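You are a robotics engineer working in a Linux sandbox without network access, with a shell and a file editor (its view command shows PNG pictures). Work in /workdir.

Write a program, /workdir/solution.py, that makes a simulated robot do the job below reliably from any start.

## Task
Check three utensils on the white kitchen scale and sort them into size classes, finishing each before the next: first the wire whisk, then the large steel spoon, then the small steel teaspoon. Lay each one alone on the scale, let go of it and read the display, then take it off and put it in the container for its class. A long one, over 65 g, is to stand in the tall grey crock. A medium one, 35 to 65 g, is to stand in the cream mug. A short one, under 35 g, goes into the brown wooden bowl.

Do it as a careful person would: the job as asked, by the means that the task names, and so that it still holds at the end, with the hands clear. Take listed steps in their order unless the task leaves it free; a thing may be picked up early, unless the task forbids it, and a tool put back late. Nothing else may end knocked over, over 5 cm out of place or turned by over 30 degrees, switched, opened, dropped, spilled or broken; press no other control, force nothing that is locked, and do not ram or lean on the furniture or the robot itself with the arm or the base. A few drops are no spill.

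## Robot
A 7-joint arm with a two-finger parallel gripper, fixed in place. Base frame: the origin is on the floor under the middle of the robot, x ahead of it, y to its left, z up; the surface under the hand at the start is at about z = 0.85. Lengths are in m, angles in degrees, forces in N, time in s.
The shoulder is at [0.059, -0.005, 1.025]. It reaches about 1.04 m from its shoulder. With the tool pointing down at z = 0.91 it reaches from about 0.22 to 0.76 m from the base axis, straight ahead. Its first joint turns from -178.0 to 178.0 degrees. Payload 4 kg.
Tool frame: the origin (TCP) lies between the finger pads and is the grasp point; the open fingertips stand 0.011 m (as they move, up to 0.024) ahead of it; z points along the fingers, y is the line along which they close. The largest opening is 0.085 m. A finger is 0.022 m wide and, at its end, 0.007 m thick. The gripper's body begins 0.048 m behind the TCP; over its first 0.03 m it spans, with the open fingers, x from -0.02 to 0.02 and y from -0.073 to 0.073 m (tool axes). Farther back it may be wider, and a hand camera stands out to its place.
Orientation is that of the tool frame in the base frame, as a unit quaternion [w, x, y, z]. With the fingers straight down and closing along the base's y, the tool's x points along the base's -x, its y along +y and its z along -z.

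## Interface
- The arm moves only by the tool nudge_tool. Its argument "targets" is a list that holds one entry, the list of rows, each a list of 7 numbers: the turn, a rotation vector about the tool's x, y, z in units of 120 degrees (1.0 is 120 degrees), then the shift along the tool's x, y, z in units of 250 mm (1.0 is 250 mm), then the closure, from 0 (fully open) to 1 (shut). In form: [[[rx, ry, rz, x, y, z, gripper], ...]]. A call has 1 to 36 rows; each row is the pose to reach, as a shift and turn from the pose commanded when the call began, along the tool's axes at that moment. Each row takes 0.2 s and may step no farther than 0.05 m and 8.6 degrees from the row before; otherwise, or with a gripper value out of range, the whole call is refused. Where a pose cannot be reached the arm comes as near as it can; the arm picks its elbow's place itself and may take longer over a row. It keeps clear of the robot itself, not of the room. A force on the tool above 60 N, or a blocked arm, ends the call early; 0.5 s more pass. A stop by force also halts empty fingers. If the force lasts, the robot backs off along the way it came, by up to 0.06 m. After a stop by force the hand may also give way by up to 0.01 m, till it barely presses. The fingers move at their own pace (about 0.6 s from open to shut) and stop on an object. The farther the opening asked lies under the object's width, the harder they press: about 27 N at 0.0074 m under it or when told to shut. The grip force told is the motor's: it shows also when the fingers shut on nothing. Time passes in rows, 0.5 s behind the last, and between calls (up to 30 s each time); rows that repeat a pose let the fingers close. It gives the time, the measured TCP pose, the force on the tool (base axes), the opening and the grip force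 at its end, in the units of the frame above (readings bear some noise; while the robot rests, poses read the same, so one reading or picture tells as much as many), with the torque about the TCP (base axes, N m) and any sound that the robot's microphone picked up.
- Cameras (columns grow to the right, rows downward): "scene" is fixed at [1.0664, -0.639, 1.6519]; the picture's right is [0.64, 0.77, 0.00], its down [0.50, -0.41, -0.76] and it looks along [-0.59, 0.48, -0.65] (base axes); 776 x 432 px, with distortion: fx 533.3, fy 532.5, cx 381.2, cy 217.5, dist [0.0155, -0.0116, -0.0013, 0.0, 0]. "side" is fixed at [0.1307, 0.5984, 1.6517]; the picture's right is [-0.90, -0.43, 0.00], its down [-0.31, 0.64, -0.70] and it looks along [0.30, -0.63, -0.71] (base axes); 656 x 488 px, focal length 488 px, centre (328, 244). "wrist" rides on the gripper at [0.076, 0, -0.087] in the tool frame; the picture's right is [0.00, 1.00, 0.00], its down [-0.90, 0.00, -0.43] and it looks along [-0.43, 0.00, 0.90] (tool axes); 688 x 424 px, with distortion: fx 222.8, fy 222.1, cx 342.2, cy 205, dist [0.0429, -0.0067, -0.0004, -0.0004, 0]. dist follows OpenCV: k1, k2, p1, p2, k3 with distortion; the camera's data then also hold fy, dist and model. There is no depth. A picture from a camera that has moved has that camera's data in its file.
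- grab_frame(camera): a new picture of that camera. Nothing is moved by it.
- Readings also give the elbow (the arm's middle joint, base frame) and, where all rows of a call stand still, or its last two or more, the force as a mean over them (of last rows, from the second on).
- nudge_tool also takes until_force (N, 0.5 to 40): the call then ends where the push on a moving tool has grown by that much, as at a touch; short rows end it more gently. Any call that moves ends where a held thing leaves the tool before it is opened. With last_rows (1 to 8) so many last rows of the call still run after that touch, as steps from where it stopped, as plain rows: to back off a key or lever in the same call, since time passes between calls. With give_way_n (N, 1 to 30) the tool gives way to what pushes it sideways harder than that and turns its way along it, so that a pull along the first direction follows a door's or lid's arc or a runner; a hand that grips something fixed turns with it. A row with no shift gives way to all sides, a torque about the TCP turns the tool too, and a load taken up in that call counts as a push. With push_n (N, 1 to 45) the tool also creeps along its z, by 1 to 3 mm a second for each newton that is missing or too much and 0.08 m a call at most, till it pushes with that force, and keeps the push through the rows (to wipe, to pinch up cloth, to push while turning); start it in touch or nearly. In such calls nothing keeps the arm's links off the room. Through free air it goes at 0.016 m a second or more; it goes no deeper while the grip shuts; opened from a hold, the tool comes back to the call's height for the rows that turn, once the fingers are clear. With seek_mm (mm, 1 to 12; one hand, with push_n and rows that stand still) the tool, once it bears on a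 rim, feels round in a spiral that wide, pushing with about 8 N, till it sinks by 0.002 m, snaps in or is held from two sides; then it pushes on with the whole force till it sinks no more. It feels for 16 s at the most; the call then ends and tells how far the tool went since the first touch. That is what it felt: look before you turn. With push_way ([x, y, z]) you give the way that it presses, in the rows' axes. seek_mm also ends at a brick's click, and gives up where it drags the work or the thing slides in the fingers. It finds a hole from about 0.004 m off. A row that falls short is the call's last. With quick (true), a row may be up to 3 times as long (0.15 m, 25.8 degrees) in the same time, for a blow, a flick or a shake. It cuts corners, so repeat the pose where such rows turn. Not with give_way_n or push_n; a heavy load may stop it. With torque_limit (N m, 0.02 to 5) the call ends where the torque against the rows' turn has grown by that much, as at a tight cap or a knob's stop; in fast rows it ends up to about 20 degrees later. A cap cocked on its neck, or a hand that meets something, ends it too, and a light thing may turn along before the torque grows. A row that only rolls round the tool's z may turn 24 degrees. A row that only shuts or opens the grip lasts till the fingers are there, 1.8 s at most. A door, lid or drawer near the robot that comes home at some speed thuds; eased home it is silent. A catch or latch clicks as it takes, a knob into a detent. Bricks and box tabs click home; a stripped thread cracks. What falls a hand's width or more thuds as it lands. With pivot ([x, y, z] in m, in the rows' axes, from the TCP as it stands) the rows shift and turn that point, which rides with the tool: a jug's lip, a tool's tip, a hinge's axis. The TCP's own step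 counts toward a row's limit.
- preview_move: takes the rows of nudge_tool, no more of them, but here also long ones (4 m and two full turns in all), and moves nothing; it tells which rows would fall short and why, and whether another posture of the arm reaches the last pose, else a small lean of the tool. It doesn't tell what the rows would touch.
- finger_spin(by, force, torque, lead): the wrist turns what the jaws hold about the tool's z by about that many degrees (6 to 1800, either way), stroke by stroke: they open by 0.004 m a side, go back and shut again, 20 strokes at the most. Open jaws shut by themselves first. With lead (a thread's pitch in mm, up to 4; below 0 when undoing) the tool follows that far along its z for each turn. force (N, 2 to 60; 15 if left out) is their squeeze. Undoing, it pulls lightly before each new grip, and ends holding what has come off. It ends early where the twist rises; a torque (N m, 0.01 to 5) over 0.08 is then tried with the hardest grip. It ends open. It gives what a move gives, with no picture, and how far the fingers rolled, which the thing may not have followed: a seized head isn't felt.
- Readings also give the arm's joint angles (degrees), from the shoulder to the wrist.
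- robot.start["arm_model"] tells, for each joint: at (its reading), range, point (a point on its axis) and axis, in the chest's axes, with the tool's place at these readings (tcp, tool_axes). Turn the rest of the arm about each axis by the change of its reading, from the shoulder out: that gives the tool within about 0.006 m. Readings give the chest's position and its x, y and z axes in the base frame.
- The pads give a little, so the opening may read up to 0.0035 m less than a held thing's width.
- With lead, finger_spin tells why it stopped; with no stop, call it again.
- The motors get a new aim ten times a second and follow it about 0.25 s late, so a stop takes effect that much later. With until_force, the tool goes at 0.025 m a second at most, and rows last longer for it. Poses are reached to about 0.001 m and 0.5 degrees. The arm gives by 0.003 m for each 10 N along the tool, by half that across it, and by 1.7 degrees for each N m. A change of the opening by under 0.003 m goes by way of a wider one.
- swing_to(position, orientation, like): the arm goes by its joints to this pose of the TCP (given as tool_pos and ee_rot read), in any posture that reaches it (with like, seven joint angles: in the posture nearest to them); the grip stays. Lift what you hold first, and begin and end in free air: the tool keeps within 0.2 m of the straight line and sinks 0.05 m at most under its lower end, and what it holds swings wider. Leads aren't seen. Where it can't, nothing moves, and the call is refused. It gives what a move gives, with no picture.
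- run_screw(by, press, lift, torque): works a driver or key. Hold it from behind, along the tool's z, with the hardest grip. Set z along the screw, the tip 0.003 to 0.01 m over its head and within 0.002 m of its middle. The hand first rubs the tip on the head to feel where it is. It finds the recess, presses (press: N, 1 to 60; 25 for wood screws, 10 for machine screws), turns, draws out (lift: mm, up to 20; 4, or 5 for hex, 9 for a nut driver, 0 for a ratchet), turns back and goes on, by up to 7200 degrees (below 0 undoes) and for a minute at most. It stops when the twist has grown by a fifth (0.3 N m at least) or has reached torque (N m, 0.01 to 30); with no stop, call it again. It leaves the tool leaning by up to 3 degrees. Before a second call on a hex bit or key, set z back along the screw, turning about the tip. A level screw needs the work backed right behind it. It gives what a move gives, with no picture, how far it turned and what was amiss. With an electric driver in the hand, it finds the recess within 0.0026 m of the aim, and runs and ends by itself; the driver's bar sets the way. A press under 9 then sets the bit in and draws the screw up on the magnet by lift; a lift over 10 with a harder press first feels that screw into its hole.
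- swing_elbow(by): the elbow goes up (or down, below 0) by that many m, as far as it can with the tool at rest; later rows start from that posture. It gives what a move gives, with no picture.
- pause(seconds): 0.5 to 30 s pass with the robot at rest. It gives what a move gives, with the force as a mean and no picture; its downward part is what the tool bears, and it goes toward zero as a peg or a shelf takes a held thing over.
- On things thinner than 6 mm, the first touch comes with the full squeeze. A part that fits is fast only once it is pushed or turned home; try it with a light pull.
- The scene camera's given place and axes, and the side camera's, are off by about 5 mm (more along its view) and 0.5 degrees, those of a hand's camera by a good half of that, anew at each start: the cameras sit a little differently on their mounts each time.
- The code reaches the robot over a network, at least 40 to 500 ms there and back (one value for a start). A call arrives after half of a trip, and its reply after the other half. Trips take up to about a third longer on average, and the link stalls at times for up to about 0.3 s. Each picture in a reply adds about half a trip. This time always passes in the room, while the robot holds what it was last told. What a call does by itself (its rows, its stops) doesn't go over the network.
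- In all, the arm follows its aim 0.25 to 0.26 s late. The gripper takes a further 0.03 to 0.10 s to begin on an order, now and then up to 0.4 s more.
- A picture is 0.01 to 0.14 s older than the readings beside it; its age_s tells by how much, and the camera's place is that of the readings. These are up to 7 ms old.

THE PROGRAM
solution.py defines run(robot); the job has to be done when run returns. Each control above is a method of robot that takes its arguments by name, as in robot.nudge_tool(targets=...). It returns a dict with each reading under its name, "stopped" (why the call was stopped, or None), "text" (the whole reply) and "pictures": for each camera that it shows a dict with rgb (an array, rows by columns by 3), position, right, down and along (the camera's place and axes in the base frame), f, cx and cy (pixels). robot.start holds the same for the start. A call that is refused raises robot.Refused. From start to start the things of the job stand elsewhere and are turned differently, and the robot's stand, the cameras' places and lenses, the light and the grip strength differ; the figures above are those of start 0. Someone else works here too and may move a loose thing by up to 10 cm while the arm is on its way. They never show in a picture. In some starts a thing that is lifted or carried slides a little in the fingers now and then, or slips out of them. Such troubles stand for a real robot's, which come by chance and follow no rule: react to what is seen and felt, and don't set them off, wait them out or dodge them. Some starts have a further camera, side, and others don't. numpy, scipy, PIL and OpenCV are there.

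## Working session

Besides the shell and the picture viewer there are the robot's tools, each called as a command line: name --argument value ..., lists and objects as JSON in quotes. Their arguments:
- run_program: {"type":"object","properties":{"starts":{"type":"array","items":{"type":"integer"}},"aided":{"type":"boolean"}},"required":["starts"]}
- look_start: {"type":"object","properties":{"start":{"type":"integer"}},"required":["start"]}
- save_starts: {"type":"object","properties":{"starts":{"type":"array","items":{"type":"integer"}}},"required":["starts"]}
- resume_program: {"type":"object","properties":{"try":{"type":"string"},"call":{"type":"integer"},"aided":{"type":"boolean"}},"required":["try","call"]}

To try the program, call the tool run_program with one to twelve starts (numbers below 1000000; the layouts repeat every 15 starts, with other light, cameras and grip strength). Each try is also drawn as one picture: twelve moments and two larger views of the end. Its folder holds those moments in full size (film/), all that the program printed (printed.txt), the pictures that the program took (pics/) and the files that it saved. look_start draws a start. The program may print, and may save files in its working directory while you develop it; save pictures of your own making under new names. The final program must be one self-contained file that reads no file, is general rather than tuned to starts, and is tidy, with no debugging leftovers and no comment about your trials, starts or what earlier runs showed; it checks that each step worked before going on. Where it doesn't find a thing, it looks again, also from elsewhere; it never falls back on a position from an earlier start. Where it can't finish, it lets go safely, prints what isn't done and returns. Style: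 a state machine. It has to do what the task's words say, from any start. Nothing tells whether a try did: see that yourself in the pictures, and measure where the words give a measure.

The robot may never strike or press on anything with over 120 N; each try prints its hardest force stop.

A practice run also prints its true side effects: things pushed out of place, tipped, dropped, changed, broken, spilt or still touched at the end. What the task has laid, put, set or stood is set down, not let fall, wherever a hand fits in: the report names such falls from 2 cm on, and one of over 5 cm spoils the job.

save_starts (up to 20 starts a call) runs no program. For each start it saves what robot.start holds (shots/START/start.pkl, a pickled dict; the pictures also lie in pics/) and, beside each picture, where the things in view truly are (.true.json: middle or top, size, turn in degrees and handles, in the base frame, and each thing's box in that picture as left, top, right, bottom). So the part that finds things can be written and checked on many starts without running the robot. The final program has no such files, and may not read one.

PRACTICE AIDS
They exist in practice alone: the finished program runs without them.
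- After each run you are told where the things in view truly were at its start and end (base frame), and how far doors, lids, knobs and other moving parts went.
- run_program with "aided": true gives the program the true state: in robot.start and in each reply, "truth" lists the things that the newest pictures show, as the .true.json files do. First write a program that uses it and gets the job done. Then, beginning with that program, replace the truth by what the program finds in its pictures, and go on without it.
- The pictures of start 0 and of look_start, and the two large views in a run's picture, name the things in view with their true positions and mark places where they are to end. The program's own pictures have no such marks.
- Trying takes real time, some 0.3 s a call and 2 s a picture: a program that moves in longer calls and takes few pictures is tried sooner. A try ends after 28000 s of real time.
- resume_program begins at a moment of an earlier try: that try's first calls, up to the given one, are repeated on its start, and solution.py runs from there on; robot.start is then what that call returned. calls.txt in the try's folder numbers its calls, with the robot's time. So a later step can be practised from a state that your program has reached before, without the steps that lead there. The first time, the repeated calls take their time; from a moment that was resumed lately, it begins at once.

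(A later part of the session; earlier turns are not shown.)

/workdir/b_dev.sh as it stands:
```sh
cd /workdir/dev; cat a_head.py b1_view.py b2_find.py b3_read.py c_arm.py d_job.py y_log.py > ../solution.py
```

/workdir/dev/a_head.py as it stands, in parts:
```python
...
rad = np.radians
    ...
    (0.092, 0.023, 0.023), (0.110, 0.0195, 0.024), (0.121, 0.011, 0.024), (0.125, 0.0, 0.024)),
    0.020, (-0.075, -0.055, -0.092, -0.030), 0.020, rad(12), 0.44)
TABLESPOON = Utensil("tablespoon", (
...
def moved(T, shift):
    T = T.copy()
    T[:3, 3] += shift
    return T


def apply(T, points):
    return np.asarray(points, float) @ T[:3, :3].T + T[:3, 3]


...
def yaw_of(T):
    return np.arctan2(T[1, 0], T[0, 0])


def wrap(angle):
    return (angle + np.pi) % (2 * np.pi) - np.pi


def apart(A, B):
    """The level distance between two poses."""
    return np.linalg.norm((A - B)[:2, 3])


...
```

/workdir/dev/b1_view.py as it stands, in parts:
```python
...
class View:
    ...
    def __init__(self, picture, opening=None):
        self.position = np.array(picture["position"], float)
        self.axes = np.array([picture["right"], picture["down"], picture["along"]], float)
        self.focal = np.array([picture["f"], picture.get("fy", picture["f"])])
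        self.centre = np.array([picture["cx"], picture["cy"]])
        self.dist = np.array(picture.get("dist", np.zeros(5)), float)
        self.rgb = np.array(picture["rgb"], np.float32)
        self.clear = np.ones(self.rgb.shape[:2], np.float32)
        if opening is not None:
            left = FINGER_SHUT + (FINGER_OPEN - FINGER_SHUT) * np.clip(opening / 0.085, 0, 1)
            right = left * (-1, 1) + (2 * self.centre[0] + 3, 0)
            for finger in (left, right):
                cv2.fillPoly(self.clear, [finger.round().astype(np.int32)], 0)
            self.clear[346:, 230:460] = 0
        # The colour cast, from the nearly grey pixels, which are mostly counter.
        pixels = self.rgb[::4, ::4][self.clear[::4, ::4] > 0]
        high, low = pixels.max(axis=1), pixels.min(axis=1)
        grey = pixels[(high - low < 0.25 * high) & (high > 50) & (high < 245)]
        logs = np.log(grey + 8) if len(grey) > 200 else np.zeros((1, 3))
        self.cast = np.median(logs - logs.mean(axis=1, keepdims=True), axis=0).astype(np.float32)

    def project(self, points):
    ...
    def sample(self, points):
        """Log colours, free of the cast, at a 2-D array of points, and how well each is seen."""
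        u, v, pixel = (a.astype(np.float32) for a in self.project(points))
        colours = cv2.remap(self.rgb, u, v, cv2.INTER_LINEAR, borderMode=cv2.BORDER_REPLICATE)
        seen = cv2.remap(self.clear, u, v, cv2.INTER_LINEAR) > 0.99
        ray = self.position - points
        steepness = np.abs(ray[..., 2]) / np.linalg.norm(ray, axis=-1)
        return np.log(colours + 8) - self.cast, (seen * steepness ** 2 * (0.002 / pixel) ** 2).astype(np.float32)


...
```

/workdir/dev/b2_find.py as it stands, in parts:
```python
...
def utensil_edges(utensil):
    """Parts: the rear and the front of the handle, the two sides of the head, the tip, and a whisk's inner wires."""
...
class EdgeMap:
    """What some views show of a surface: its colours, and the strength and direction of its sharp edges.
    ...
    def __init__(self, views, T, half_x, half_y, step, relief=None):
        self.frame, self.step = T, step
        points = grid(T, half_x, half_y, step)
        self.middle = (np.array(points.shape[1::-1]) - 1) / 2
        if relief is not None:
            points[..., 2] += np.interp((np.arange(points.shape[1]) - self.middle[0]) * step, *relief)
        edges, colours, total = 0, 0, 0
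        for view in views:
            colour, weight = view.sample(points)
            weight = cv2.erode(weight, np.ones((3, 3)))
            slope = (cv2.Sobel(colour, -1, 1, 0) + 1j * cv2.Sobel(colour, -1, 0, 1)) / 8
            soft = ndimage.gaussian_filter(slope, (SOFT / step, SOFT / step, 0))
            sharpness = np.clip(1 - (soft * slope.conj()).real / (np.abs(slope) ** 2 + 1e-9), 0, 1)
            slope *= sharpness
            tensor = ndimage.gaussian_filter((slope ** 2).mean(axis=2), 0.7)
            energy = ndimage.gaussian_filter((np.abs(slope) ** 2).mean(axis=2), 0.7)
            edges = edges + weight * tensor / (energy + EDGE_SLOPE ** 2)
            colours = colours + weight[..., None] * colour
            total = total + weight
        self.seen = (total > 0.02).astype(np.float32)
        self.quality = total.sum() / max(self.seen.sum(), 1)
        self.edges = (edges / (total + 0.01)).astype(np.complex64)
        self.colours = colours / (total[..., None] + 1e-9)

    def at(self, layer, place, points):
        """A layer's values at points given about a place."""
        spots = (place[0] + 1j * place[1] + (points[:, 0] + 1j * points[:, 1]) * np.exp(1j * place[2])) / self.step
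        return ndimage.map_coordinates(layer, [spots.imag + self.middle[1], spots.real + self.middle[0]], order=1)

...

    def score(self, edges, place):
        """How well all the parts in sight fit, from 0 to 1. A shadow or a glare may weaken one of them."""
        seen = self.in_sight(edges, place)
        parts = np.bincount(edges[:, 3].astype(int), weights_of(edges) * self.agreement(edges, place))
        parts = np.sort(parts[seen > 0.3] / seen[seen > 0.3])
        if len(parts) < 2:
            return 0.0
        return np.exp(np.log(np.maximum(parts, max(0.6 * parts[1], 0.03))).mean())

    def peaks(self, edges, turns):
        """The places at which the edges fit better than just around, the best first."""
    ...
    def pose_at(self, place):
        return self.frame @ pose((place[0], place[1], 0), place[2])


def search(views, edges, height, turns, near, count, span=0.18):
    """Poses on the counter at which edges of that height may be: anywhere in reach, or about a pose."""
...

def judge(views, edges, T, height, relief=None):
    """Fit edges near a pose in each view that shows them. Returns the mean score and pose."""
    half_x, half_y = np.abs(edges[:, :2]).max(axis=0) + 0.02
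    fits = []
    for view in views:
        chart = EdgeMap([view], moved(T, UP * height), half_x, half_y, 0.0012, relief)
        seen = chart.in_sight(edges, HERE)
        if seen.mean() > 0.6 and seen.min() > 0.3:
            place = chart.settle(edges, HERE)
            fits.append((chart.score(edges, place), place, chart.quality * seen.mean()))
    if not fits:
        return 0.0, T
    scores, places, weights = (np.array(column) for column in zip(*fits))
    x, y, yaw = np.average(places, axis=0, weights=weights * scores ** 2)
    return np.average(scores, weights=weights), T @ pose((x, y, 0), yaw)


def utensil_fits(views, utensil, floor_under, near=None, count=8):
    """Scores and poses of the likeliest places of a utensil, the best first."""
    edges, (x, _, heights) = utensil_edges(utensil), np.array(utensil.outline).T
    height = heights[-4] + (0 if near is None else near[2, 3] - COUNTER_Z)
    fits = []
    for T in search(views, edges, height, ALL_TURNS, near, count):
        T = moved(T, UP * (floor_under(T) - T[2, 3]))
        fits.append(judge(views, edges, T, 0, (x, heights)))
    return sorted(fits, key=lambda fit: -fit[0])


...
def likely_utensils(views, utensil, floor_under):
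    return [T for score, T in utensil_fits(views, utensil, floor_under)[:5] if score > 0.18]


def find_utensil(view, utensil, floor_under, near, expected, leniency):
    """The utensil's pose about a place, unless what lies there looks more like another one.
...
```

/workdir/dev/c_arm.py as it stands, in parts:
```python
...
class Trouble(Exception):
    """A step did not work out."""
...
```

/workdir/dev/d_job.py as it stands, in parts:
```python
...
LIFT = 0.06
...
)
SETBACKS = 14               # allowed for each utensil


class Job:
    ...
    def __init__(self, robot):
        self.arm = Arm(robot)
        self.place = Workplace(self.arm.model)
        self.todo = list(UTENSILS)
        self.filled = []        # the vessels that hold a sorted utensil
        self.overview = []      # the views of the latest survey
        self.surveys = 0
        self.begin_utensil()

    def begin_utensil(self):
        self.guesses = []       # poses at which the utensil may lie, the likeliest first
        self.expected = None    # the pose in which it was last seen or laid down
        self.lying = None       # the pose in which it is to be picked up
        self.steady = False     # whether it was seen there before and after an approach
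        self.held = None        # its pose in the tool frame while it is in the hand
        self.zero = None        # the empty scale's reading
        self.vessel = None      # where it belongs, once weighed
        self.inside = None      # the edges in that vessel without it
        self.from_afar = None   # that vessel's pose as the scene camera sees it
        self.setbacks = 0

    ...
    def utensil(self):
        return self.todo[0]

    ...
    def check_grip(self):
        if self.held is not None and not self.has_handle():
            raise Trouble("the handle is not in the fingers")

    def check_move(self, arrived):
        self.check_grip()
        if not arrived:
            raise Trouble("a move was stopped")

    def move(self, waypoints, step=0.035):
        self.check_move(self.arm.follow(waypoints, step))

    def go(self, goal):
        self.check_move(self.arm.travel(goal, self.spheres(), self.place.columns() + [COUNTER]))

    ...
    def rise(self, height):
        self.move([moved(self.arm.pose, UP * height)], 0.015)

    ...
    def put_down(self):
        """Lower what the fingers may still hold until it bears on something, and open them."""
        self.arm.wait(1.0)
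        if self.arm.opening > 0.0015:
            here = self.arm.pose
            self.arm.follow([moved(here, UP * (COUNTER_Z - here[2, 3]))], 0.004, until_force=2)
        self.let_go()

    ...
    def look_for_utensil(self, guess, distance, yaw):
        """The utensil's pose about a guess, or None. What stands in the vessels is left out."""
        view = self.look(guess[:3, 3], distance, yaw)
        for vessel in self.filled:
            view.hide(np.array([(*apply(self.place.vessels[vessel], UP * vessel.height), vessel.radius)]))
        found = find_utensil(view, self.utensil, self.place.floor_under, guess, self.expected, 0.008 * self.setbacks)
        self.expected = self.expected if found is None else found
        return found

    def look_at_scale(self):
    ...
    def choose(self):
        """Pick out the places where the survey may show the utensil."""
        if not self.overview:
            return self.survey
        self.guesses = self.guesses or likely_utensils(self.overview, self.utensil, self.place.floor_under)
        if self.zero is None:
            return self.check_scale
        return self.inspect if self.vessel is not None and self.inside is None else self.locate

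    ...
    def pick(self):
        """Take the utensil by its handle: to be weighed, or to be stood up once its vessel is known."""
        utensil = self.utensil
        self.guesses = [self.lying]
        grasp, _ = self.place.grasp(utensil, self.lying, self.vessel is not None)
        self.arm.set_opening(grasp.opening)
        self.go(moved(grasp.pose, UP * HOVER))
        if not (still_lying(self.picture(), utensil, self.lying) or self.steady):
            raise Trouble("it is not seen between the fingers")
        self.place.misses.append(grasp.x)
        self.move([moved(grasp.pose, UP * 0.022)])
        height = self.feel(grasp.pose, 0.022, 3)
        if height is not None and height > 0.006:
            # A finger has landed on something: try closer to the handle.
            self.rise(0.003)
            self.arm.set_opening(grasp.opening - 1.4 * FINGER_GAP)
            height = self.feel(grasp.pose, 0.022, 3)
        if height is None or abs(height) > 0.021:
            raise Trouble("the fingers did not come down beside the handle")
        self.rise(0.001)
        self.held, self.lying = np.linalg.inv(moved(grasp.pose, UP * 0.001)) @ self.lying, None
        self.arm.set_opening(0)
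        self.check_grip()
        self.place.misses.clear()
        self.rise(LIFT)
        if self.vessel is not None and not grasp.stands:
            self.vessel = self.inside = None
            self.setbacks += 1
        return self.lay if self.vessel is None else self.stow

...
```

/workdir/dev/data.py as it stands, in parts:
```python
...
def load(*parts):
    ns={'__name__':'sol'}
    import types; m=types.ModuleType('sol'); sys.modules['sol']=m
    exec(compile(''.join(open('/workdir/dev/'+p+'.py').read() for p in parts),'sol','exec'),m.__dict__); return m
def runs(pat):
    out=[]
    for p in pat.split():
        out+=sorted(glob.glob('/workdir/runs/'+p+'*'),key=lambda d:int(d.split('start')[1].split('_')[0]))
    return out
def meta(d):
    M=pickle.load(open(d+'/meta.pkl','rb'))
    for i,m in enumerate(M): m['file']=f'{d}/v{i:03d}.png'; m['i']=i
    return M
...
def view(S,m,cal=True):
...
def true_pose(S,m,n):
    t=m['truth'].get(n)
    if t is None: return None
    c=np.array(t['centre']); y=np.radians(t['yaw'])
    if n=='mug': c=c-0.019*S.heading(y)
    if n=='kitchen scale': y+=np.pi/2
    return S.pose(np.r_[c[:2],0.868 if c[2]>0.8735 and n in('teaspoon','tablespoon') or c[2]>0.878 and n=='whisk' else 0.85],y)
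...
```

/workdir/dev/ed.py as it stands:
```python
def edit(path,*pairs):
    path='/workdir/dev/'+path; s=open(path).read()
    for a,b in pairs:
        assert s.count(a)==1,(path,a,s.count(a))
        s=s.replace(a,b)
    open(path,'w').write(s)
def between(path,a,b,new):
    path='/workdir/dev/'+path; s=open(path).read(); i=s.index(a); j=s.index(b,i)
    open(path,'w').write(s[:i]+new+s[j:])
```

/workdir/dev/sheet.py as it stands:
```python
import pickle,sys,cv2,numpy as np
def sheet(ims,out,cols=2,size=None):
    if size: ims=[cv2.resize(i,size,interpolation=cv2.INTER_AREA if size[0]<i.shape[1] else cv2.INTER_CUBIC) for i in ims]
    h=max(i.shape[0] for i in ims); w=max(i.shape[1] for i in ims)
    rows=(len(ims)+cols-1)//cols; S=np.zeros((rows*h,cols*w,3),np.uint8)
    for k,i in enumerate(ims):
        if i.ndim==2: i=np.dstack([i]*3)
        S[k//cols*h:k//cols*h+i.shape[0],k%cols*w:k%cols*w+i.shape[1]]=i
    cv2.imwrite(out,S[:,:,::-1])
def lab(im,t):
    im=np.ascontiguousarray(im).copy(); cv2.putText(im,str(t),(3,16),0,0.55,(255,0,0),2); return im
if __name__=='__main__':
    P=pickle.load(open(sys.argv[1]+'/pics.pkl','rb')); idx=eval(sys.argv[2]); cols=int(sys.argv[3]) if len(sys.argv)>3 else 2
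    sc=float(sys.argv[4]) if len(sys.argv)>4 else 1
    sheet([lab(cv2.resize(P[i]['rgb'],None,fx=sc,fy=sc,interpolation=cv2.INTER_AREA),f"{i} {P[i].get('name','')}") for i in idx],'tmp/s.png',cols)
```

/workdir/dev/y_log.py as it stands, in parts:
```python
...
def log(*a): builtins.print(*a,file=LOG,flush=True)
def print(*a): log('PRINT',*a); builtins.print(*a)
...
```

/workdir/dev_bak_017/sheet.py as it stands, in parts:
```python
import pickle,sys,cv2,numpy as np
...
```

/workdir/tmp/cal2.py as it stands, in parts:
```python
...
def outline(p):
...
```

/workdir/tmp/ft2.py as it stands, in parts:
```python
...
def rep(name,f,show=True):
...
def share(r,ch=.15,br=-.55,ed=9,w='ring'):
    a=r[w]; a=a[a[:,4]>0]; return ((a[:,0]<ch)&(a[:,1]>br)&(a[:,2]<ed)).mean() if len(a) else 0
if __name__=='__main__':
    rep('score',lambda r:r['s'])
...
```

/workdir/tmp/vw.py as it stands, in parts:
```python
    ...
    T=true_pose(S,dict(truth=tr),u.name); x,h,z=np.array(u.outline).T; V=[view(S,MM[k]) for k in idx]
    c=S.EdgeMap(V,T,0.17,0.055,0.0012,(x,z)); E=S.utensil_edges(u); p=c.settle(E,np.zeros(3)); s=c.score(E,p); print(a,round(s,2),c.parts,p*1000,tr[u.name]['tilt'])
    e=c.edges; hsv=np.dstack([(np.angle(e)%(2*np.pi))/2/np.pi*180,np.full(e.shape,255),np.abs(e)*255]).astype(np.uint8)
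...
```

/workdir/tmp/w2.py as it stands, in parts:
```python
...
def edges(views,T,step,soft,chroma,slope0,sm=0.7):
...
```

View /workdir/tmp/s.png

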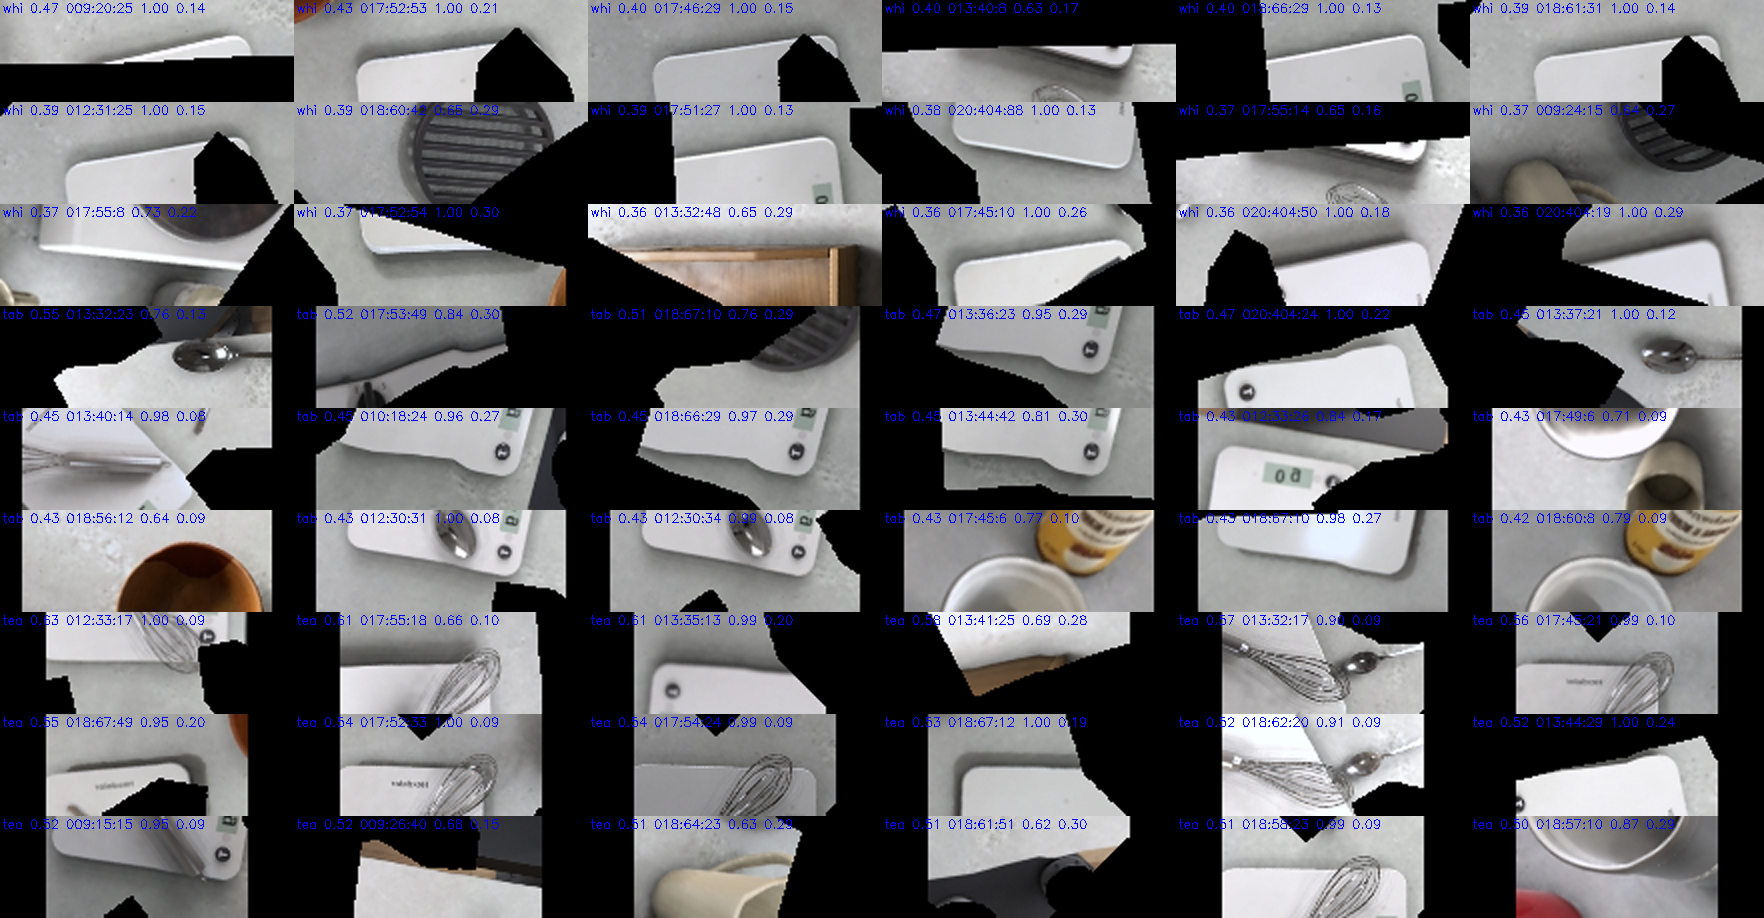

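```bash
cd /workdir && export OMP_NUM_THREADS=1 OPENBLAS_NUM_THREADS=1 && cat > tmp/ft3.py <<'E'
import sys,pickle; sys.path.insert(0,'dev'); sys.path.insert(0,'tmp')
from data import *
from scipy import ndimage
S=load('a_head'); U={u.name:u for u in S.UTENSILS}
R=pickle.load(open('tmp/col2.pkl','rb')); F=pickle.load(open('tmp/ft.pkl','rb'))
for r,f in zip(R,F):
    u=U[r['u']]; hx=round((u.outline[-1][0]+0.05)/0.0012)*0.0012; x,h,_=np.array(u.outline).T
    xs=np.linspace(x[0]+.004,x[-1]-.006,40); hs=np.interp(xs,x,h)
    ys=np.c_[-(hs+.010),np.outer(hs,np.linspace(-1,1,9)),hs+.010]
    co=[(ys+0.06)/0.0024,(xs[:,None]+0*ys+hx)/0.0024]
    f['prof']=ndimage.map_coordinates(r['col'].astype(np.float32).mean(2),co,order=1)-r['level']; f['pseen']=ndimage.map_coordinates(r['seen'].astype(np.float32),co,order=1).min(1)>.99; f['head']=xs>u.neck_x+.008
pickle.dump(F,open('tmp/ft.pkl','wb'))
E
python3 tmp/ft3.py; cat > tmp/ft4.py <<'E'
import sys; sys.path.insert(0,'tmp')
import ft2
from ft2 import *
seen=lambda r:r['own'][:,4].mean()
ft2.R[:]=[r for r in R if seen(r)>.9 and (not r['ok'] or r['dist']<.45)]
def dev(r):
    p=r['prof']; lo=np.minimum(p[:,0],p[:,-1]); hi=np.maximum(p[:,0],p[:,-1]); return np.maximum(lo[:,None]-p[:,1:-1],p[:,1:-1]-hi[:,None]).clip(0)
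def ridge(r,part,k):
    d=dev(r); d=d.max(1) if k=='max' else d.mean(1); m=r['pseen']&(r['head']==part); return np.median(d[m]) if m.any() else 0
def step(r):
    p=r['prof'][r['pseen']]; return abs(np.median(p[:,0]-p[:,-1])) if len(p) else 0
g=lambda r:min(1,share(r)/.8)
if __name__=='__main__':
    rep('s',lambda r:r['s'])
    rep('s*g',lambda r:r['s']*g(r))
    for part in(0,1):
        for k in('max','mean'): rep(f'ridge {part} {k}',lambda r:ridge(r,part,k)*g(r))
    rep('-step',lambda r:-step(r))
    for c in(.1,.15,.2):
        rep(f's*g*ridge {c}',lambda r:r['s']*g(r)*np.sqrt(min(1,ridge(r,0,'max')/c)*min(1,ridge(r,1,'max')/c)))
E
python3 tmp/ft4.py
```

```text
s: 
   whi T [0.25 0.34 0.5  0.57 0.69] F [0.53 0.53 0.52 0.5  0.49 0.47 0.43] miss@top 0.078 @5 0.048
   tab T [0.5  0.51 0.56 0.59 0.7 ] F [0.56 0.54 0.53 0.51 0.51 0.49 0.46] miss@top 0.050 @5 0.019
   tea T [0.57 0.59 0.62 0.65 0.76] F [0.63 0.62 0.61 0.59 0.57 0.55 0.52] miss@top 0.063 @5 0.012
s*g: 
   whi T [0.25 0.34 0.5  0.57 0.68] F [0.47 0.38 0.36 0.35 0.33 0.31 0.29] miss@top 0.048 @5 0.012
   tab T [0.5  0.51 0.56 0.59 0.7 ] F [0.47 0.45 0.45 0.43 0.42 0.4  0.38] miss@top 0.000 @5 0.000
   tea T [0.57 0.59 0.62 0.65 0.76] F [0.63 0.57 0.56 0.54 0.51 0.48 0.46] miss@top 0.063 @5 0.000
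ridge 0 max: 
   whi T [0.   0.01 0.08 0.11 0.31] F [0.72 0.71 0.57 0.52 0.48 0.44 0.33] miss@top 0.994 @5 0.964
   tab T [0.19 0.22 0.33 0.4  0.7 ] F [0.69 0.68 0.67 0.58 0.52 0.45 0.36] miss@top 0.473 @5 0.322
   tea T [0.09 0.12 0.19 0.27 0.67] F [0.85 0.81 0.8  0.73 0.55 0.49 0.4 ] miss@top 0.784 @5 0.592
ridge 0 mean: 
   whi T [0.   0.   0.01 0.02 0.1 ] F [0.43 0.31 0.31 0.3  0.25 0.22 0.16] miss@top 1.000 @5 0.958
   tab T [0.08 0.11 0.15 0.18 0.48] F [0.54 0.39 0.38 0.29 0.26 0.23 0.19] miss@top 0.624 @5 0.221
   tea T [0.03 0.05 0.08 0.12 0.49] F [0.67 0.59 0.57 0.44 0.34 0.28 0.23] miss@top 0.875 @5 0.412
ridge 1 max: 
   whi T [0.14 0.19 0.26 0.28 0.37] F [0.91 0.85 0.83 0.6  0.49 0.44 0.35] miss@top 1.000 @5 0.970
   tab T [0.   0.   0.22 0.33 0.87] F [1.17 1.1  1.1  1.05 0.81 0.77 0.64] miss@top 0.915 @5 0.826
   tea T [0.   0.   0.23 0.37 0.82] F [2.56 1.35 1.16 1.09 0.86 0.74 0.6 ] miss@top 1.000 @5 0.902
ridge 1 mean: 
   whi T [0.03 0.05 0.11 0.13 0.19] F [0.58 0.53 0.51 0.31 0.24 0.19 0.13] miss@top 1.000 @5 0.970
   tab T [0.   0.   0.04 0.1  0.56] F [0.78 0.75 0.69 0.52 0.46 0.41 0.3 ] miss@top 0.922 @5 0.434
   tea T [0.   0.   0.06 0.14 0.57] F [1.24 0.82 0.79 0.55 0.52 0.43 0.33] miss@top 1.000 @5 0.482
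-step: 
   whi T [-0.55 -0.51 -0.43 -0.37 -0.16] F [ 0.    0.   -0.   -0.   -0.   -0.01 -0.02] miss@top 1.000 @5 0.994
   tab T [-0.49 -0.43 -0.3  -0.27 -0.11] F [-0.   -0.   -0.   -0.   -0.   -0.01 -0.02] miss@top 1.000 @5 1.000
   tea T [-0.35 -0.33 -0.28 -0.21 -0.09] F [ 0.    0.    0.   -0.   -0.   -0.   -0.01] miss@top 1.000 @5 1.000
s*g*ridge 0.1: 
   whi T [0.   0.18 0.45 0.54 0.68] F [0.38 0.36 0.35 0.35 0.33 0.31 0.27] miss@top 0.024 @5 0.024
   tab T [0.   0.   0.53 0.59 0.7 ] F [0.47 0.45 0.45 0.43 0.42 0.4  0.38] miss@top 0.019 @5 0.019
   tea T [0.   0.   0.61 0.64 0.76] F [0.63 0.57 0.56 0.53 0.5  0.48 0.46] miss@top 0.082 @5 0.024
s*g*ridge 0.15: 
   whi T [0.   0.14 0.43 0.51 0.67] F [0.38 0.36 0.35 0.35 0.33 0.31 0.27] miss@top 0.042 @5 0.036
   tab T [0.   0.   0.53 0.59 0.7 ] F [0.47 0.45 0.45 0.43 0.42 0.4  0.38] miss@top 0.019 @5 0.019
   tea T [0.   0.   0.59 0.64 0.76] F [0.63 0.57 0.56 0.53 0.5  0.47 0.45] miss@top 0.082 @5 0.035
s*g*ridge 0.2: 
   whi T [0.   0.12 0.38 0.45 0.67] F [0.38 0.36 0.35 0.35 0.33 0.31 0.26] miss@top 0.054 @5 0.042
   tab T [0.   0.   0.52 0.58 0.7 ] F [0.45 0.44 0.44 0.42 0.41 0.39 0.36] miss@top 0.019 @5 0.019
   tea T [0.   0.   0.59 0.62 0.76] F [0.63 0.57 0.56 0.52 0.49 0.47 0.44] miss@top 0.114 @5 0.039
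```

```bash
cd /workdir && export OMP_NUM_THREADS=1 OPENBLAS_NUM_THREADS=1 && cat > tmp/ft5.py <<'E'
import sys; sys.path.insert(0,'tmp')
from ft2 import *
T=sorted([r for r in R if r['u']=='whisk' and r['ok']],key=lambda r:r['s'])
for r in T[:14]: print(r['d'][-11:],r['i'],r['tag'][:6],'%.2f d%.2f'%(r['s'],r['dist']),r['parts'][0::2],r['parts'][1::2])
print(np.median([r['parts'] for r in T],0).reshape(6,2).T)
E
python3 tmp/ft5.py; sed -i 's/print(a,round(s,2),c.parts,p\*1000/print(a,round(s,2),p*1000/' tmp/vw.py; python3 tmp/vw.py 013_start35:17 013_start35:13 013_start35:22 020_start404:53 020_start404:0,1,2,3,4,5,6,7 020_start404:3
```

```text
013_start35 17 locate 0.25 d0.36 [0.48 0.19 0.57 0.41 0.11 0.31] [0.23 0.3  0.01 0.04 0.   0.  ]
013_start35 13 locate 0.26 d0.37 [0.41 0.15 0.49 0.39 0.16 0.37] [0.23 0.22 0.01 0.02 0.01 0.  ]
013_start35 22 weigh/ 0.38 d0.28 [0.4  0.41 0.6  0.45 0.14 0.49] [0.03 0.21 0.02 0.09 0.02 0.  ]
013_start35 25 locate 0.42 d0.24 [0.55 0.43 0.61 0.51 0.13 0.61] [0.28 0.24 0.02 0.07 0.04 0.  ]
013_start35 27 locate 0.43 d0.25 [0.48 0.44 0.68 0.48 0.07 0.67] [0.31 0.2  0.02 0.04 0.04 0.  ]
20_start404 53 locate 0.43 d0.42 [0.36 0.46 0.4  0.52 0.58 0.41] [0.05 0.13 0.03 0.01 0.02 0.  ]
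017_start50 21 locate 0.45 d0.54 [0.33 0.52 0.68 0.74 0.38 0.3 ] [0.06 0.08 0.11 0.01 0.1  0.  ]
009_start18 25 locate 0.45 d0.35 [0.59 0.46 0.52 0.45 0.3  0.54] [0.08 0.01 0.03 0.04 0.37 0.  ]
20_start404 58 weigh/ 0.47 d0.28 [0.51 0.39 0.44 0.8  0.58 0.38] [0.24 0.12 0.08 0.02 0.   0.  ]
009_start27 11 locate 0.50 d0.37 [0.45 0.26 0.81 0.56 0.59 0.56] [0.05 0.12 0.02 0.02 0.04 0.  ]
012_start30 12 weigh/ 0.51 d0.29 [0.29 0.48 0.69 0.67 0.45 0.59] [0.04 0.03 0.02 0.02 0.03 0.  ]
017_start50 34 weigh/ 0.51 d0.28 [0.65 0.55 0.78 0.51 0.32 0.49] [0.1  0.06 0.02 0.06 0.06 0.  ]
20_start404 54 locate 0.52 d0.24 [0.62 0.38 0.4  0.72 0.67 0.47] [0.03 0.07 0.04 0.02 0.04 0.  ]
013_start42 8 locate 0.52 d0.25 [0.39 0.24 0.54 0.8  0.72 0.69] [0.03 0.09 0.06 0.02 0.01 0.  ]
[[0.7  0.6  0.8  0.78 0.71 0.72]
 [0.09 0.08 0.05 0.05 0.03 0.  ]]
013_start35:17 0.25 [ -3.12   0.75 -10.94] 72
013_start35:13 0.26 [ -2.07   0.42 -13.46] 72
013_start35:22 0.38 [-5.58 -2.02 22.67] 72
020_start404:53 0.43 [-0.88 -0.38  9.43] 0
020_start404:0,1,2,3,4,5,6,7 0.26 [ 0.16 -1.54 13.39] 0
020_start404:3 0.3 [ 0.21 -1.61  6.86] 0
```

View /workdir/tmp/s.png

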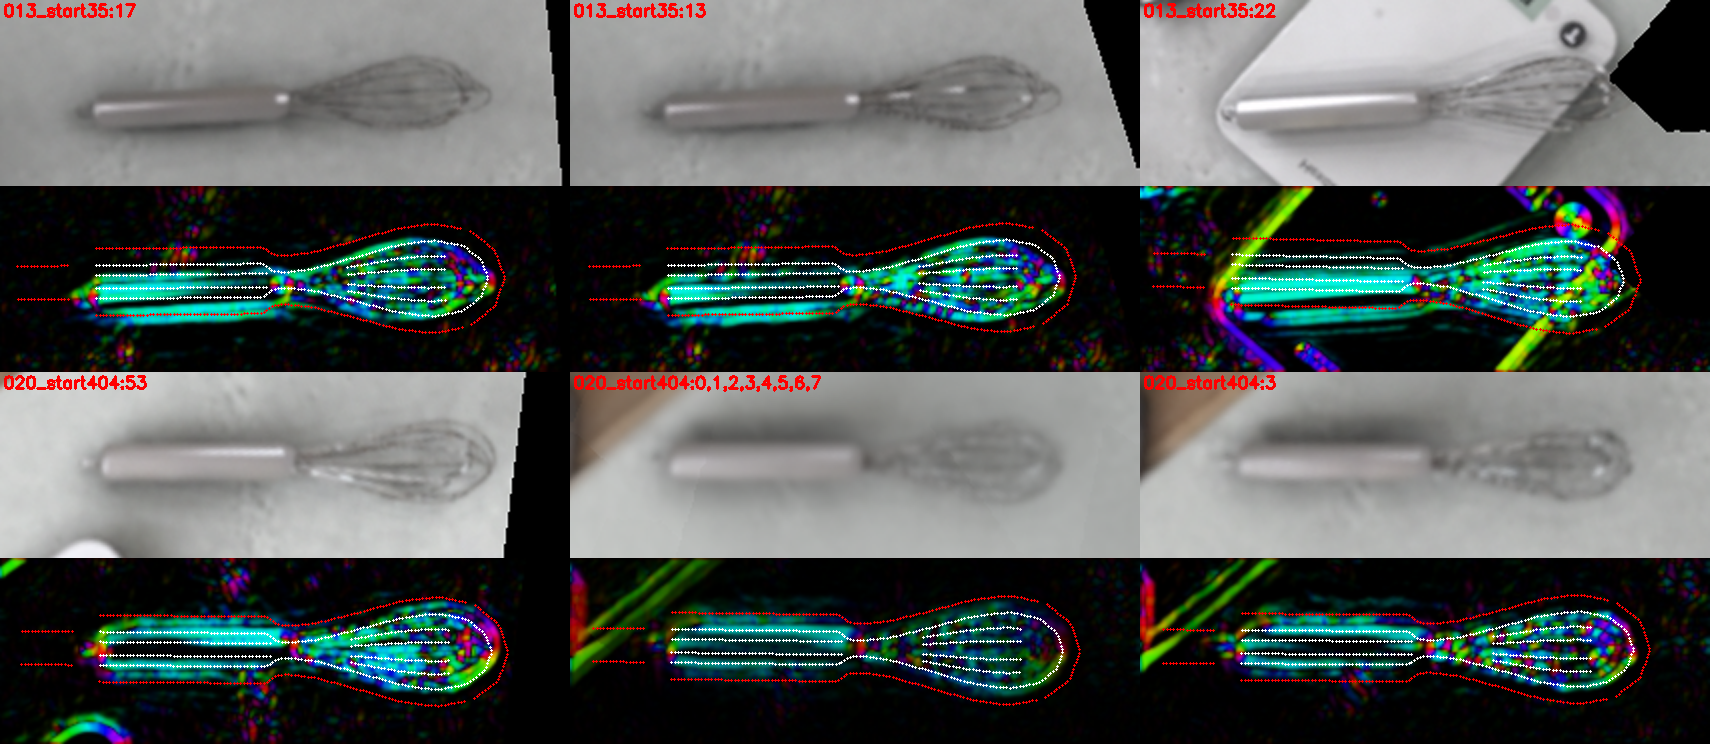

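```bash
cd /workdir && export OMP_NUM_THREADS=1 OPENBLAS_NUM_THREADS=1 && python3 - <<'E'
import sys
sys.path.insert(0,'dev')
from ed import *
edit('b1_view.py',
("        # The colour cast, from the nearly grey pixels, which are mostly counter.\n","        # The counter's colour in this light, from the nearly grey pixels.\n"),
("""        self.cast = np.median(logs - logs.mean(axis=1, keepdims=True), axis=0).astype(np.float32)
""","""        levels = logs.mean(axis=1, keepdims=True)
        self.counter = (np.median(logs - levels, axis=0) + np.median(levels)).astype(np.float32)
"""),
('"""Log colours, free of the cast, at','"""Log colours, relative to the counter\'s, at'),
("np.log(colours + 8) - self.cast","np.log(colours + 8) - self.counter"))
edit('b2_find.py',
("""        self.colours = colours / (total[..., None] + 1e-9)
""","""        self.colours = colours / (total[..., None] + 1e-9)
        self.plain = self.seen * (np.ptp(self.colours, axis=2) < 0.15) * (self.colours.mean(axis=2) > -0.55)
"""),
("""    def score(self, edges, place):
""","""    def plain_ground(self, edges, place):
        \"\"\"The share of the ground that is light and grey, like counter and pan, where there must be no edges.\"\"\"
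        around = edges[edges[:, 4] < 0]
        return (self.at(self.plain, place, around).sum() + 1) / (self.at(self.seen, place, around).sum() + 1)

    def score(self, edges, place):
"""),
("""        return np.exp(np.log(np.maximum(parts, max(0.6 * parts[1], 0.03))).mean())
""","""        fit = np.exp(np.log(np.maximum(parts, max(0.6 * parts[1], 0.03))).mean())
        return fit * min(self.plain_ground(edges, place) / 0.8, 1)
"""))
E
cat > tmp/sv.py <<'E'
import sys,time,pickle; sys.path.insert(0,'dev')
from data import *
from multiprocessing import Pool
from itertools import groupby
S=load('a_head','b1_view','b2_find'); np.set_printoptions(precision=2,suppress=True,linewidth=200)
def floor(sc):
    return lambda T:0.85+0.018*bool(sc is not None and (abs(S.apply(np.linalg.inv(sc),T[:3,3])[:2])<(0.11,0.085)).all())
def one(a):
    d,G=a; tr={}
    for m in G: tr.update(m['truth'])
    V=[view(S,m) for m in G]; sc=true_pose(S,dict(truth=tr),'kitchen scale'); out=[]
    for u in S.UTENSILS:
        if u.name not in tr or tr[u.name]['centre'][2]>0.893: continue
        T0=true_pose(S,dict(truth=tr),u.name); E=S.utensil_edges(u); z=np.array(u.outline)[-4,2]
        T,hx,hy=S.WORK_AREA; c=S.EdgeMap(V,S.moved(T,S.UP*z),hx,hy,0.0025); P=[p for p in c.peaks(E,S.ALL_TURNS) if .15<np.hypot(*(T[:2,3]+p[:2]))<1]
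        near=lambda X:S.apart(X,T0)<0.04 and abs(S.wrap(S.yaw_of(X)-S.yaw_of(T0)))<.3
        r0=next((i for i,p in enumerate(P) if near(c.pose_at(p))),None)
        t=time.time(); F=S.utensil_fits(V,u,floor(sc)); t=time.time()-t
        r=next((i for i,(s,X) in enumerate(F) if S.apart(X,T0)<.05),None)
        out.append(dict(d=d.split('/')[-1],i=G[0]['i'],u=u.name,r0=r0,n=len(P),r=r,s=None if r is None else round(float(F[r][0]),2),f=[(round(float(s),2),X[:2,3].round(2).tolist()) for s,X in F if S.apart(X,T0)>.09][:3],t=t))
    return out
jobs=[]
for d in runs(sys.argv[1]):
    for k,g in groupby(meta(d),key=lambda m:m['tag']=='survey'):
        g=list(g)
        if k and len(g)>=6: jobs.append((d,g[:8]))
with Pool(2) as p: R=sum(p.map(one,jobs,chunksize=1),[])
for u in S.UTENSILS:
    g=[r for r in R if r['u']==u.name]; print(u.name,len(g),'rank',np.bincount([9 if r['r'] is None else r['r'] for r in g]),'peak rank',np.percentile([999 if r['r0'] is None else r['r0'] for r in g],[50,90,100]),'s',np.percentile([r['s'] or 0 for r in g],[0,5,50]),'f',np.percentile([r['f'][0][0] for r in g if r['f']],[50,90,100]),'t %.1f'%np.mean([r['t'] for r in g]))
for r in R:
    if r['r']!=0 or r['s']<.3: print({k:v for k,v in r.items() if k!='t'})
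E
time python3 tmp/sv.py "020 018 017 013"
```

```text
whisk 42 rank [40  0  0  1  0  0  0  0  0  1] peak rank [  0.    3.8 999. ] s [0.   0.26 0.46] f [0.26 0.31 0.36] t 3.0
tablespoon 46 rank [45  0  0  0  0  0  0  1] peak rank [0. 0. 0.] s [0.   0.47 0.63] f [0.35 0.4  0.47] t 2.6
teaspoon 47 rank [45  0  1  0  0  0  0  1] peak rank [0. 0. 1.] s [0.   0.55 0.68] f [0.48 0.59 0.66] t 2.3
{'d': '020_start404', 'i': 0, 'u': 'whisk', 'r0': 16, 'n': 1302, 'r': 0, 's': 0.27, 'f': [(0.26, [0.54, 0.12]), (0.25, [0.33, 0.08]), (0.2, [0.39, 0.21])]}
{'d': '020_start404', 'i': 26, 'u': 'whisk', 'r0': None, 'n': 1419, 'r': 3, 's': 0.23, 'f': [(0.28, [0.54, 0.11]), (0.26, [0.33, 0.09]), (0.24, [0.52, 0.1])]}
{'d': '017_start50', 'i': 0, 'u': 'whisk', 'r0': 123, 'n': 1340, 'r': None, 's': None, 'f': [(0.24, [0.47, -0.28]), (0.23, [0.42, -0.03]), (0.21, [0.43, -0.28])]}
{'d': '017_start51', 'i': 0, 'u': 'whisk', 'r0': 0, 'n': 1507, 'r': 0, 's': 0.29, 'f': [(0.23, [0.37, 0.37]), (0.18, [0.44, 0.09]), (0.15, [0.47, 0.25])]}
{'d': '017_start52', 'i': 18, 'u': 'teaspoon', 'r0': 1, 'n': 1760, 'r': 7, 's': 0.0, 'f': [(0.66, [0.31, 0.19]), (0.44, [0.29, -0.52]), (0.42, [0.44, -0.17])]}
{'d': '013_start35', 'i': 0, 'u': 'whisk', 'r0': 18, 'n': 1287, 'r': 0, 's': 0.26, 'f': [(0.25, [-0.01, 0.82]), (0.22, [0.46, -0.27]), (0.22, [0.02, 0.82])]}
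{'d': '013_start39', 'i': 29, 'u': 'tablespoon', 'r0': 0, 'n': 1744, 'r': 7, 's': 0.0, 'f': [(0.34, [0.38, -0.34]), (0.26, [0.06, 0.85]), (0.26, [-0.0, 0.85])]}
{'d': '013_start41', 'i': 0, 'u': 'teaspoon', 'r0': 0, 'n': 1594, 'r': 2, 's': 0.46, 'f': [(0.49, [0.36, 0.3]), (0.46, [0.41, 0.29]), (0.36, [0.3, 0.87])]}
real	5m10.823s
user	9m35.004s
sys	0m24.964s
```

```bash
cd /workdir && export OMP_NUM_THREADS=1 OPENBLAS_NUM_THREADS=1 && cat > tmp/sv2.py <<'E'
# survey: vary the judge's cell and softness on a fixed set of candidates
import sys,time,pickle,inspect; sys.path.insert(0,'dev')
from data import *
from multiprocessing import Pool
S=load('a_head','b1_view','b2_find'); np.set_printoptions(precision=2,suppress=True,linewidth=200)
src=open('dev/b2_find.py').read(); j=src[src.index('def judge'):src.index('def utensil_fits')].replace('0.0012','STEP'); exec(j,S.__dict__)
CF=[(.0012,.004),(.002,.004),(.002,.007),(.0025,.009),(.002,.012)]
def floor(sc):
    return lambda T:0.85+0.018*bool(sc is not None and (abs(S.apply(np.linalg.inv(sc),T[:3,3])[:2])<(0.11,0.085)).all())
def one(d):
    G=[m for m in meta(d)[:8] if m['tag']=='survey']; tr={}
    for m in G: tr.update(m['truth'])
    V=[view(S,m) for m in G]; sc=true_pose(S,dict(truth=tr),'kitchen scale'); out=[]; u=S.WHISK
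    T0=true_pose(S,dict(truth=tr),u.name); E=S.utensil_edges(u); x,_,z=np.array(u.outline).T
    for st,so in CF:
        S.SOFT=so; S.STEP=st
        C=S.search(V,E,z[-4],S.ALL_TURNS,None,8); r=next((i for i,X in enumerate(C) if S.apart(X,T0)<.05),9)
        F=[S.judge(V,E,S.moved(T,S.UP*(floor(sc)(T)-T[2,3])),0,(x,z)) for T in C]
        out.append((r,max([s for s,X in F if S.apart(X,T0)<.05],default=0),max([s for s,X in F if S.apart(X,T0)>.09],default=0)))
    return out
D=runs(sys.argv[1])
with Pool(2) as p: R=np.array(p.map(one,D,chunksize=1))
for k,c in enumerate(CF): print(c,'rank',R[:,k,0].astype(int),'\n  true',R[:,k,1],'\n  ratio',R[:,k,1]/R[:,k,2])
E
time python3 tmp/sv2.py "020 017_start50 017_start51 013_start35 013_start42 018_start6 017_start53 013_start40"
```

```text
(0.0012, 0.004) rank [1 9 0 1 0 0 0 0 0 0 0 0 0 1 0] 
  true [0.27 0.   0.29 0.26 0.41 0.6  0.41 0.55 0.4  0.38 0.5  0.48 0.48 0.34 0.41] 
  ratio [1.05 0.   1.29 1.07 1.98 2.17 1.54 1.78 1.9  1.85 2.34 1.76 1.82 1.15 1.68]
(0.002, 0.004) rank [1 9 0 1 0 0 0 0 0 0 0 0 0 1 0] 
  true [0.32 0.   0.38 0.33 0.47 0.61 0.48 0.58 0.5  0.44 0.52 0.55 0.5  0.39 0.5 ] 
  ratio [0.83 0.   1.23 1.03 1.92 1.5  1.49 1.43 1.77 1.42 1.52 1.65 1.53 0.99 1.6 ]
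(0.002, 0.007) rank [1 9 0 1 1 0 0 0 0 0 0 0 0 1 0] 
  true [0.37 0.   0.42 0.37 0.49 0.62 0.52 0.59 0.55 0.47 0.51 0.56 0.52 0.42 0.53] 
  ratio [0.74 0.   1.22 1.02 1.68 1.41 1.42 1.27 1.68 1.35 1.35 1.65 1.29 0.89 1.4 ]
(0.0025, 0.009) rank [2 9 0 1 1 0 0 0 0 0 0 0 0 3 0] 
  true [0.4  0.   0.44 0.39 0.52 0.61 0.54 0.57 0.56 0.48 0.51 0.56 0.54 0.43 0.55] 
  ratio [0.74 0.   1.11 0.95 1.3  1.25 1.35 1.14 1.63 1.42 1.26 1.51 1.3  0.85 1.37]
(0.002, 0.012) rank [2 9 0 1 1 0 0 0 0 0 0 0 0 5 0] 
  true [0.39 0.   0.42 0.37 0.5  0.62 0.54 0.59 0.57 0.46 0.51 0.57 0.54 0.42 0.55] 
  ratio [0.74 0.   1.01 0.93 1.25 1.3  1.39 1.19 1.6  1.27 1.33 1.25 1.09 0.84 1.46]
real	2m20.100s
user	3m47.007s
sys	0m28.107s
```

```bash
cd /workdir && sed -n 150,166p runs/020_start404/log.txt | cut -c1-330; cat runs/019_start303/calls.txt | grep -c grab; python3 - <<'E'
import pickle,numpy as np,sys
sys.path.insert(0,'/workdir/tmp')
import os; os.chdir('/workdir')
from ft2 import *
T=sorted([r for r in R if r['ok']],key=share)
for r in T[:12]:
    a=r['ring']; a=a[a[:,4]>0]; print(r['d'][-11:],r['i'],r['u'],'%.2f share %.2f chroma %.2f dark %.2f'%(r['s'],share(r),(a[:,0]>.15).mean(),(a[:,1]<-.55).mean()))
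E
```

```text
== pick whisk cpu 93.9
    > grasp x -0.030 dir [-0.56 -0.31 -0.77] cost 4.76 stands False
  mv SW pick 2.4s 34 deg [0.338 0.866 0.916] 0.0382 [ 72  71   1  20  -1  50 -22] off 1 0.5 
  pic 41 pick wrist
   MOVED strawberry [0.105 0.899 0.889] [0.093 0.871 0.909] -21.0 71
    > still_lying False [0.321 0.86  0.85 ] -136 ERR -328.1 931.2 -130.9 tilt 0
  mv pick 271.6 [0.3385 0.8661 0.9039] [-0.5, 0.6, 0.2] 0.0382 0.1 [ 72  71   0  23  -2  46 -21] 
  mv pick/feel 274.5 [0.3375 0.8672 0.8801] [-0.3, -0.1, 1.4] 0.0382 0.3 [ 72  72   0  24  -2  44 -21] dz 0.0203 stopped in row 11: the force on the tool
  mv pick/rise 275.4 [0.3377 0.8662 0.8803] [-0.2, 0.8, 0.6] 0.0382 0.1 [ 72  72   0  25  -2  44 -21] 
  mv pick/rise 278.8 [0.336  0.8583 0.8819] [-0.5, 1.5, -4.2] 0.0212 16.8 [ 73  75   2  15   0  54 -24] dz -0.0589 stopped in row 5: the arm was blocked; the commanded pose is now the measured one
PRINT whisk: a move was stopped
== recover whisk cpu 96.6
  mv recover/put_down 281.7 [0.3359 0.858  0.8821] [0.4, 5.6, -2.0] 0.0207 17.2 [ 73  75   3  15   0  54 -25] dz 0.0321 stopped in row 2: the force on the tool 
  mv recover/withdraw 285.4 [0.3369 0.8567 0.9233] [-0.3, -0.3, 0.4] 0.0388 0.0 [ 72  75   2   7  -1  62 -23] 
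== choose whisk cpu 96.6
== locate whisk cpu 96.6
  mv SW locate/look_for_utensil 5.8s 51 deg [0.284 0.744 0.968] 0.0388 [73 47  0 58  1 43 -2] off 1 0.5 
77
017_start48 27 tablespoon 0.70 share 0.68 chroma 0.23 dark 0.27
017_start48 8 tablespoon 0.73 share 0.68 chroma 0.24 dark 0.31
017_start55 10 tablespoon 0.64 share 0.70 chroma 0.23 dark 0.30
018_start63 10 tablespoon 0.58 share 0.70 chroma 0.25 dark 0.05
010_start18 24 tablespoon 0.71 share 0.71 chroma 0.19 dark 0.24
017_start55 6 tablespoon 0.64 share 0.71 chroma 0.23 dark 0.29
012_start33 27 tablespoon 0.65 share 0.73 chroma 0.13 dark 0.14
017_start55 14 whisk 0.71 share 0.74 chroma 0.00 dark 0.26
017_start55 27 tablespoon 0.68 share 0.76 chroma 0.19 dark 0.15
013_start44 8 whisk 0.75 share 0.76 chroma 0.00 dark 0.24
017_start49 27 tablespoon 0.74 share 0.76 chroma 0.05 dark 0.24
013_start40 8 whisk 0.68 share 0.77 chroma 0.00 dark 0.23
```

```bash
cd /workdir && python3 - <<'E'
import glob,re,numpy as np
z=[]
for f in glob.glob('runs/01[378]*/log.txt'):
    L=open(f).read().split('\n')
    for a,b in zip(L,L[1:]):
        if a.startswith('  mv pick/rise') and b.startswith('  mv pick/rise'):
            m=re.search(r'\] \[(\S+), (\S+), (\S+)\] (\S+)',b); z.append([float(x) for x in m.groups()])
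z=np.array(z); print(len(z),np.percentile(z[:,2],[0,1,50,99,100]),np.abs(z[:,:2]).max())
E
python3 - <<'E'
import sys
sys.path.insert(0,'/workdir/dev')
from ed import *
edit('d_job.py',
("""        self.steady = False     # whether it was seen there before and after an approach
""","""        self.steady = False     # whether it was seen there before and after an approach
        self.tried = []         # the poses at which picking it up has just failed
        self.doubted = []       # the poses at which that went on failing
        self.vain_searches = 0
"""),
("""        found = find_utensil(view, self.utensil, self.place.floor_under, guess, self.expected, 0.008 * self.setbacks)
        self.expected = self.expected if found is None else found
        return found
""","""        leniency = 0.02 * min(self.vain_searches, 4)
        found = find_utensil(view, self.utensil, self.place.floor_under, guess, self.expected, leniency)
        if found is not None and apart(found, guess) < 0.03:
            self.expected = found
        return found
"""),
("""        \"\"\"Pick out the places where the survey may show the utensil.\"\"\"
        if not self.overview:
            return self.survey
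        self.guesses = self.guesses or likely_utensils(self.overview, self.utensil, self.place.floor_under)
""","""        \"\"\"Pick out the places where the survey may show the utensil. Where picking goes on failing comes last.\"\"\"
        if len(self.tried) >= 3:
            self.doubted.append(self.tried[-1])
            self.tried, self.guesses, self.overview = [], [], []
        if not self.overview:
            return self.survey
        if not self.guesses:
            self.guesses = [guess for guess in likely_utensils(self.overview, self.utensil, self.place.floor_under)
                            if all(apart(guess, T) > 0.1 for T in self.doubted)] + self.doubted[::-1]
"""),
("""        self.overview = []
        if self.inside is None:
            raise Trouble("it was not found")
""","""        self.overview = []
        self.vain_searches += 1
        if self.inside is None:
            raise Trouble("it was not found")
"""),
("""        self.guesses = [self.lying]
        grasp, _ =""","""        self.guesses = [self.lying]
        self.tried.append(self.lying)
        grasp, _ ="""),
("""        self.check_grip()
        self.place.misses.clear()
        self.rise(LIFT)
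""","""        self.check_grip()
        self.rise(0.01)
        if -self.arm.reading["ft_force"][2] > TOO_HEAVY:
            self.put_down()
            raise Trouble("what the fingers took is too heavy")
        self.place.misses.clear()
        self.tried.clear()
        self.rise(LIFT - 0.01)
"""),
("SETBACKS = 14               # allowed for each utensil\n","SETBACKS = 16               # allowed for each utensil\nTOO_HEAVY = 4.0             # newtons, for a utensil\n"))
edit('a_head.py',("0.020, rad(12), 0.44)","0.020, rad(12), 0.43)"))
E
sh b_dev.sh; awk 'length>120{print FILENAME": "FNR": "length}' dev/[a-d]*_*.py | grep -v "b_vision"
```

```text
234 [-1.8   -1.7   -0.5    0.767  0.8  ] 1.6
```

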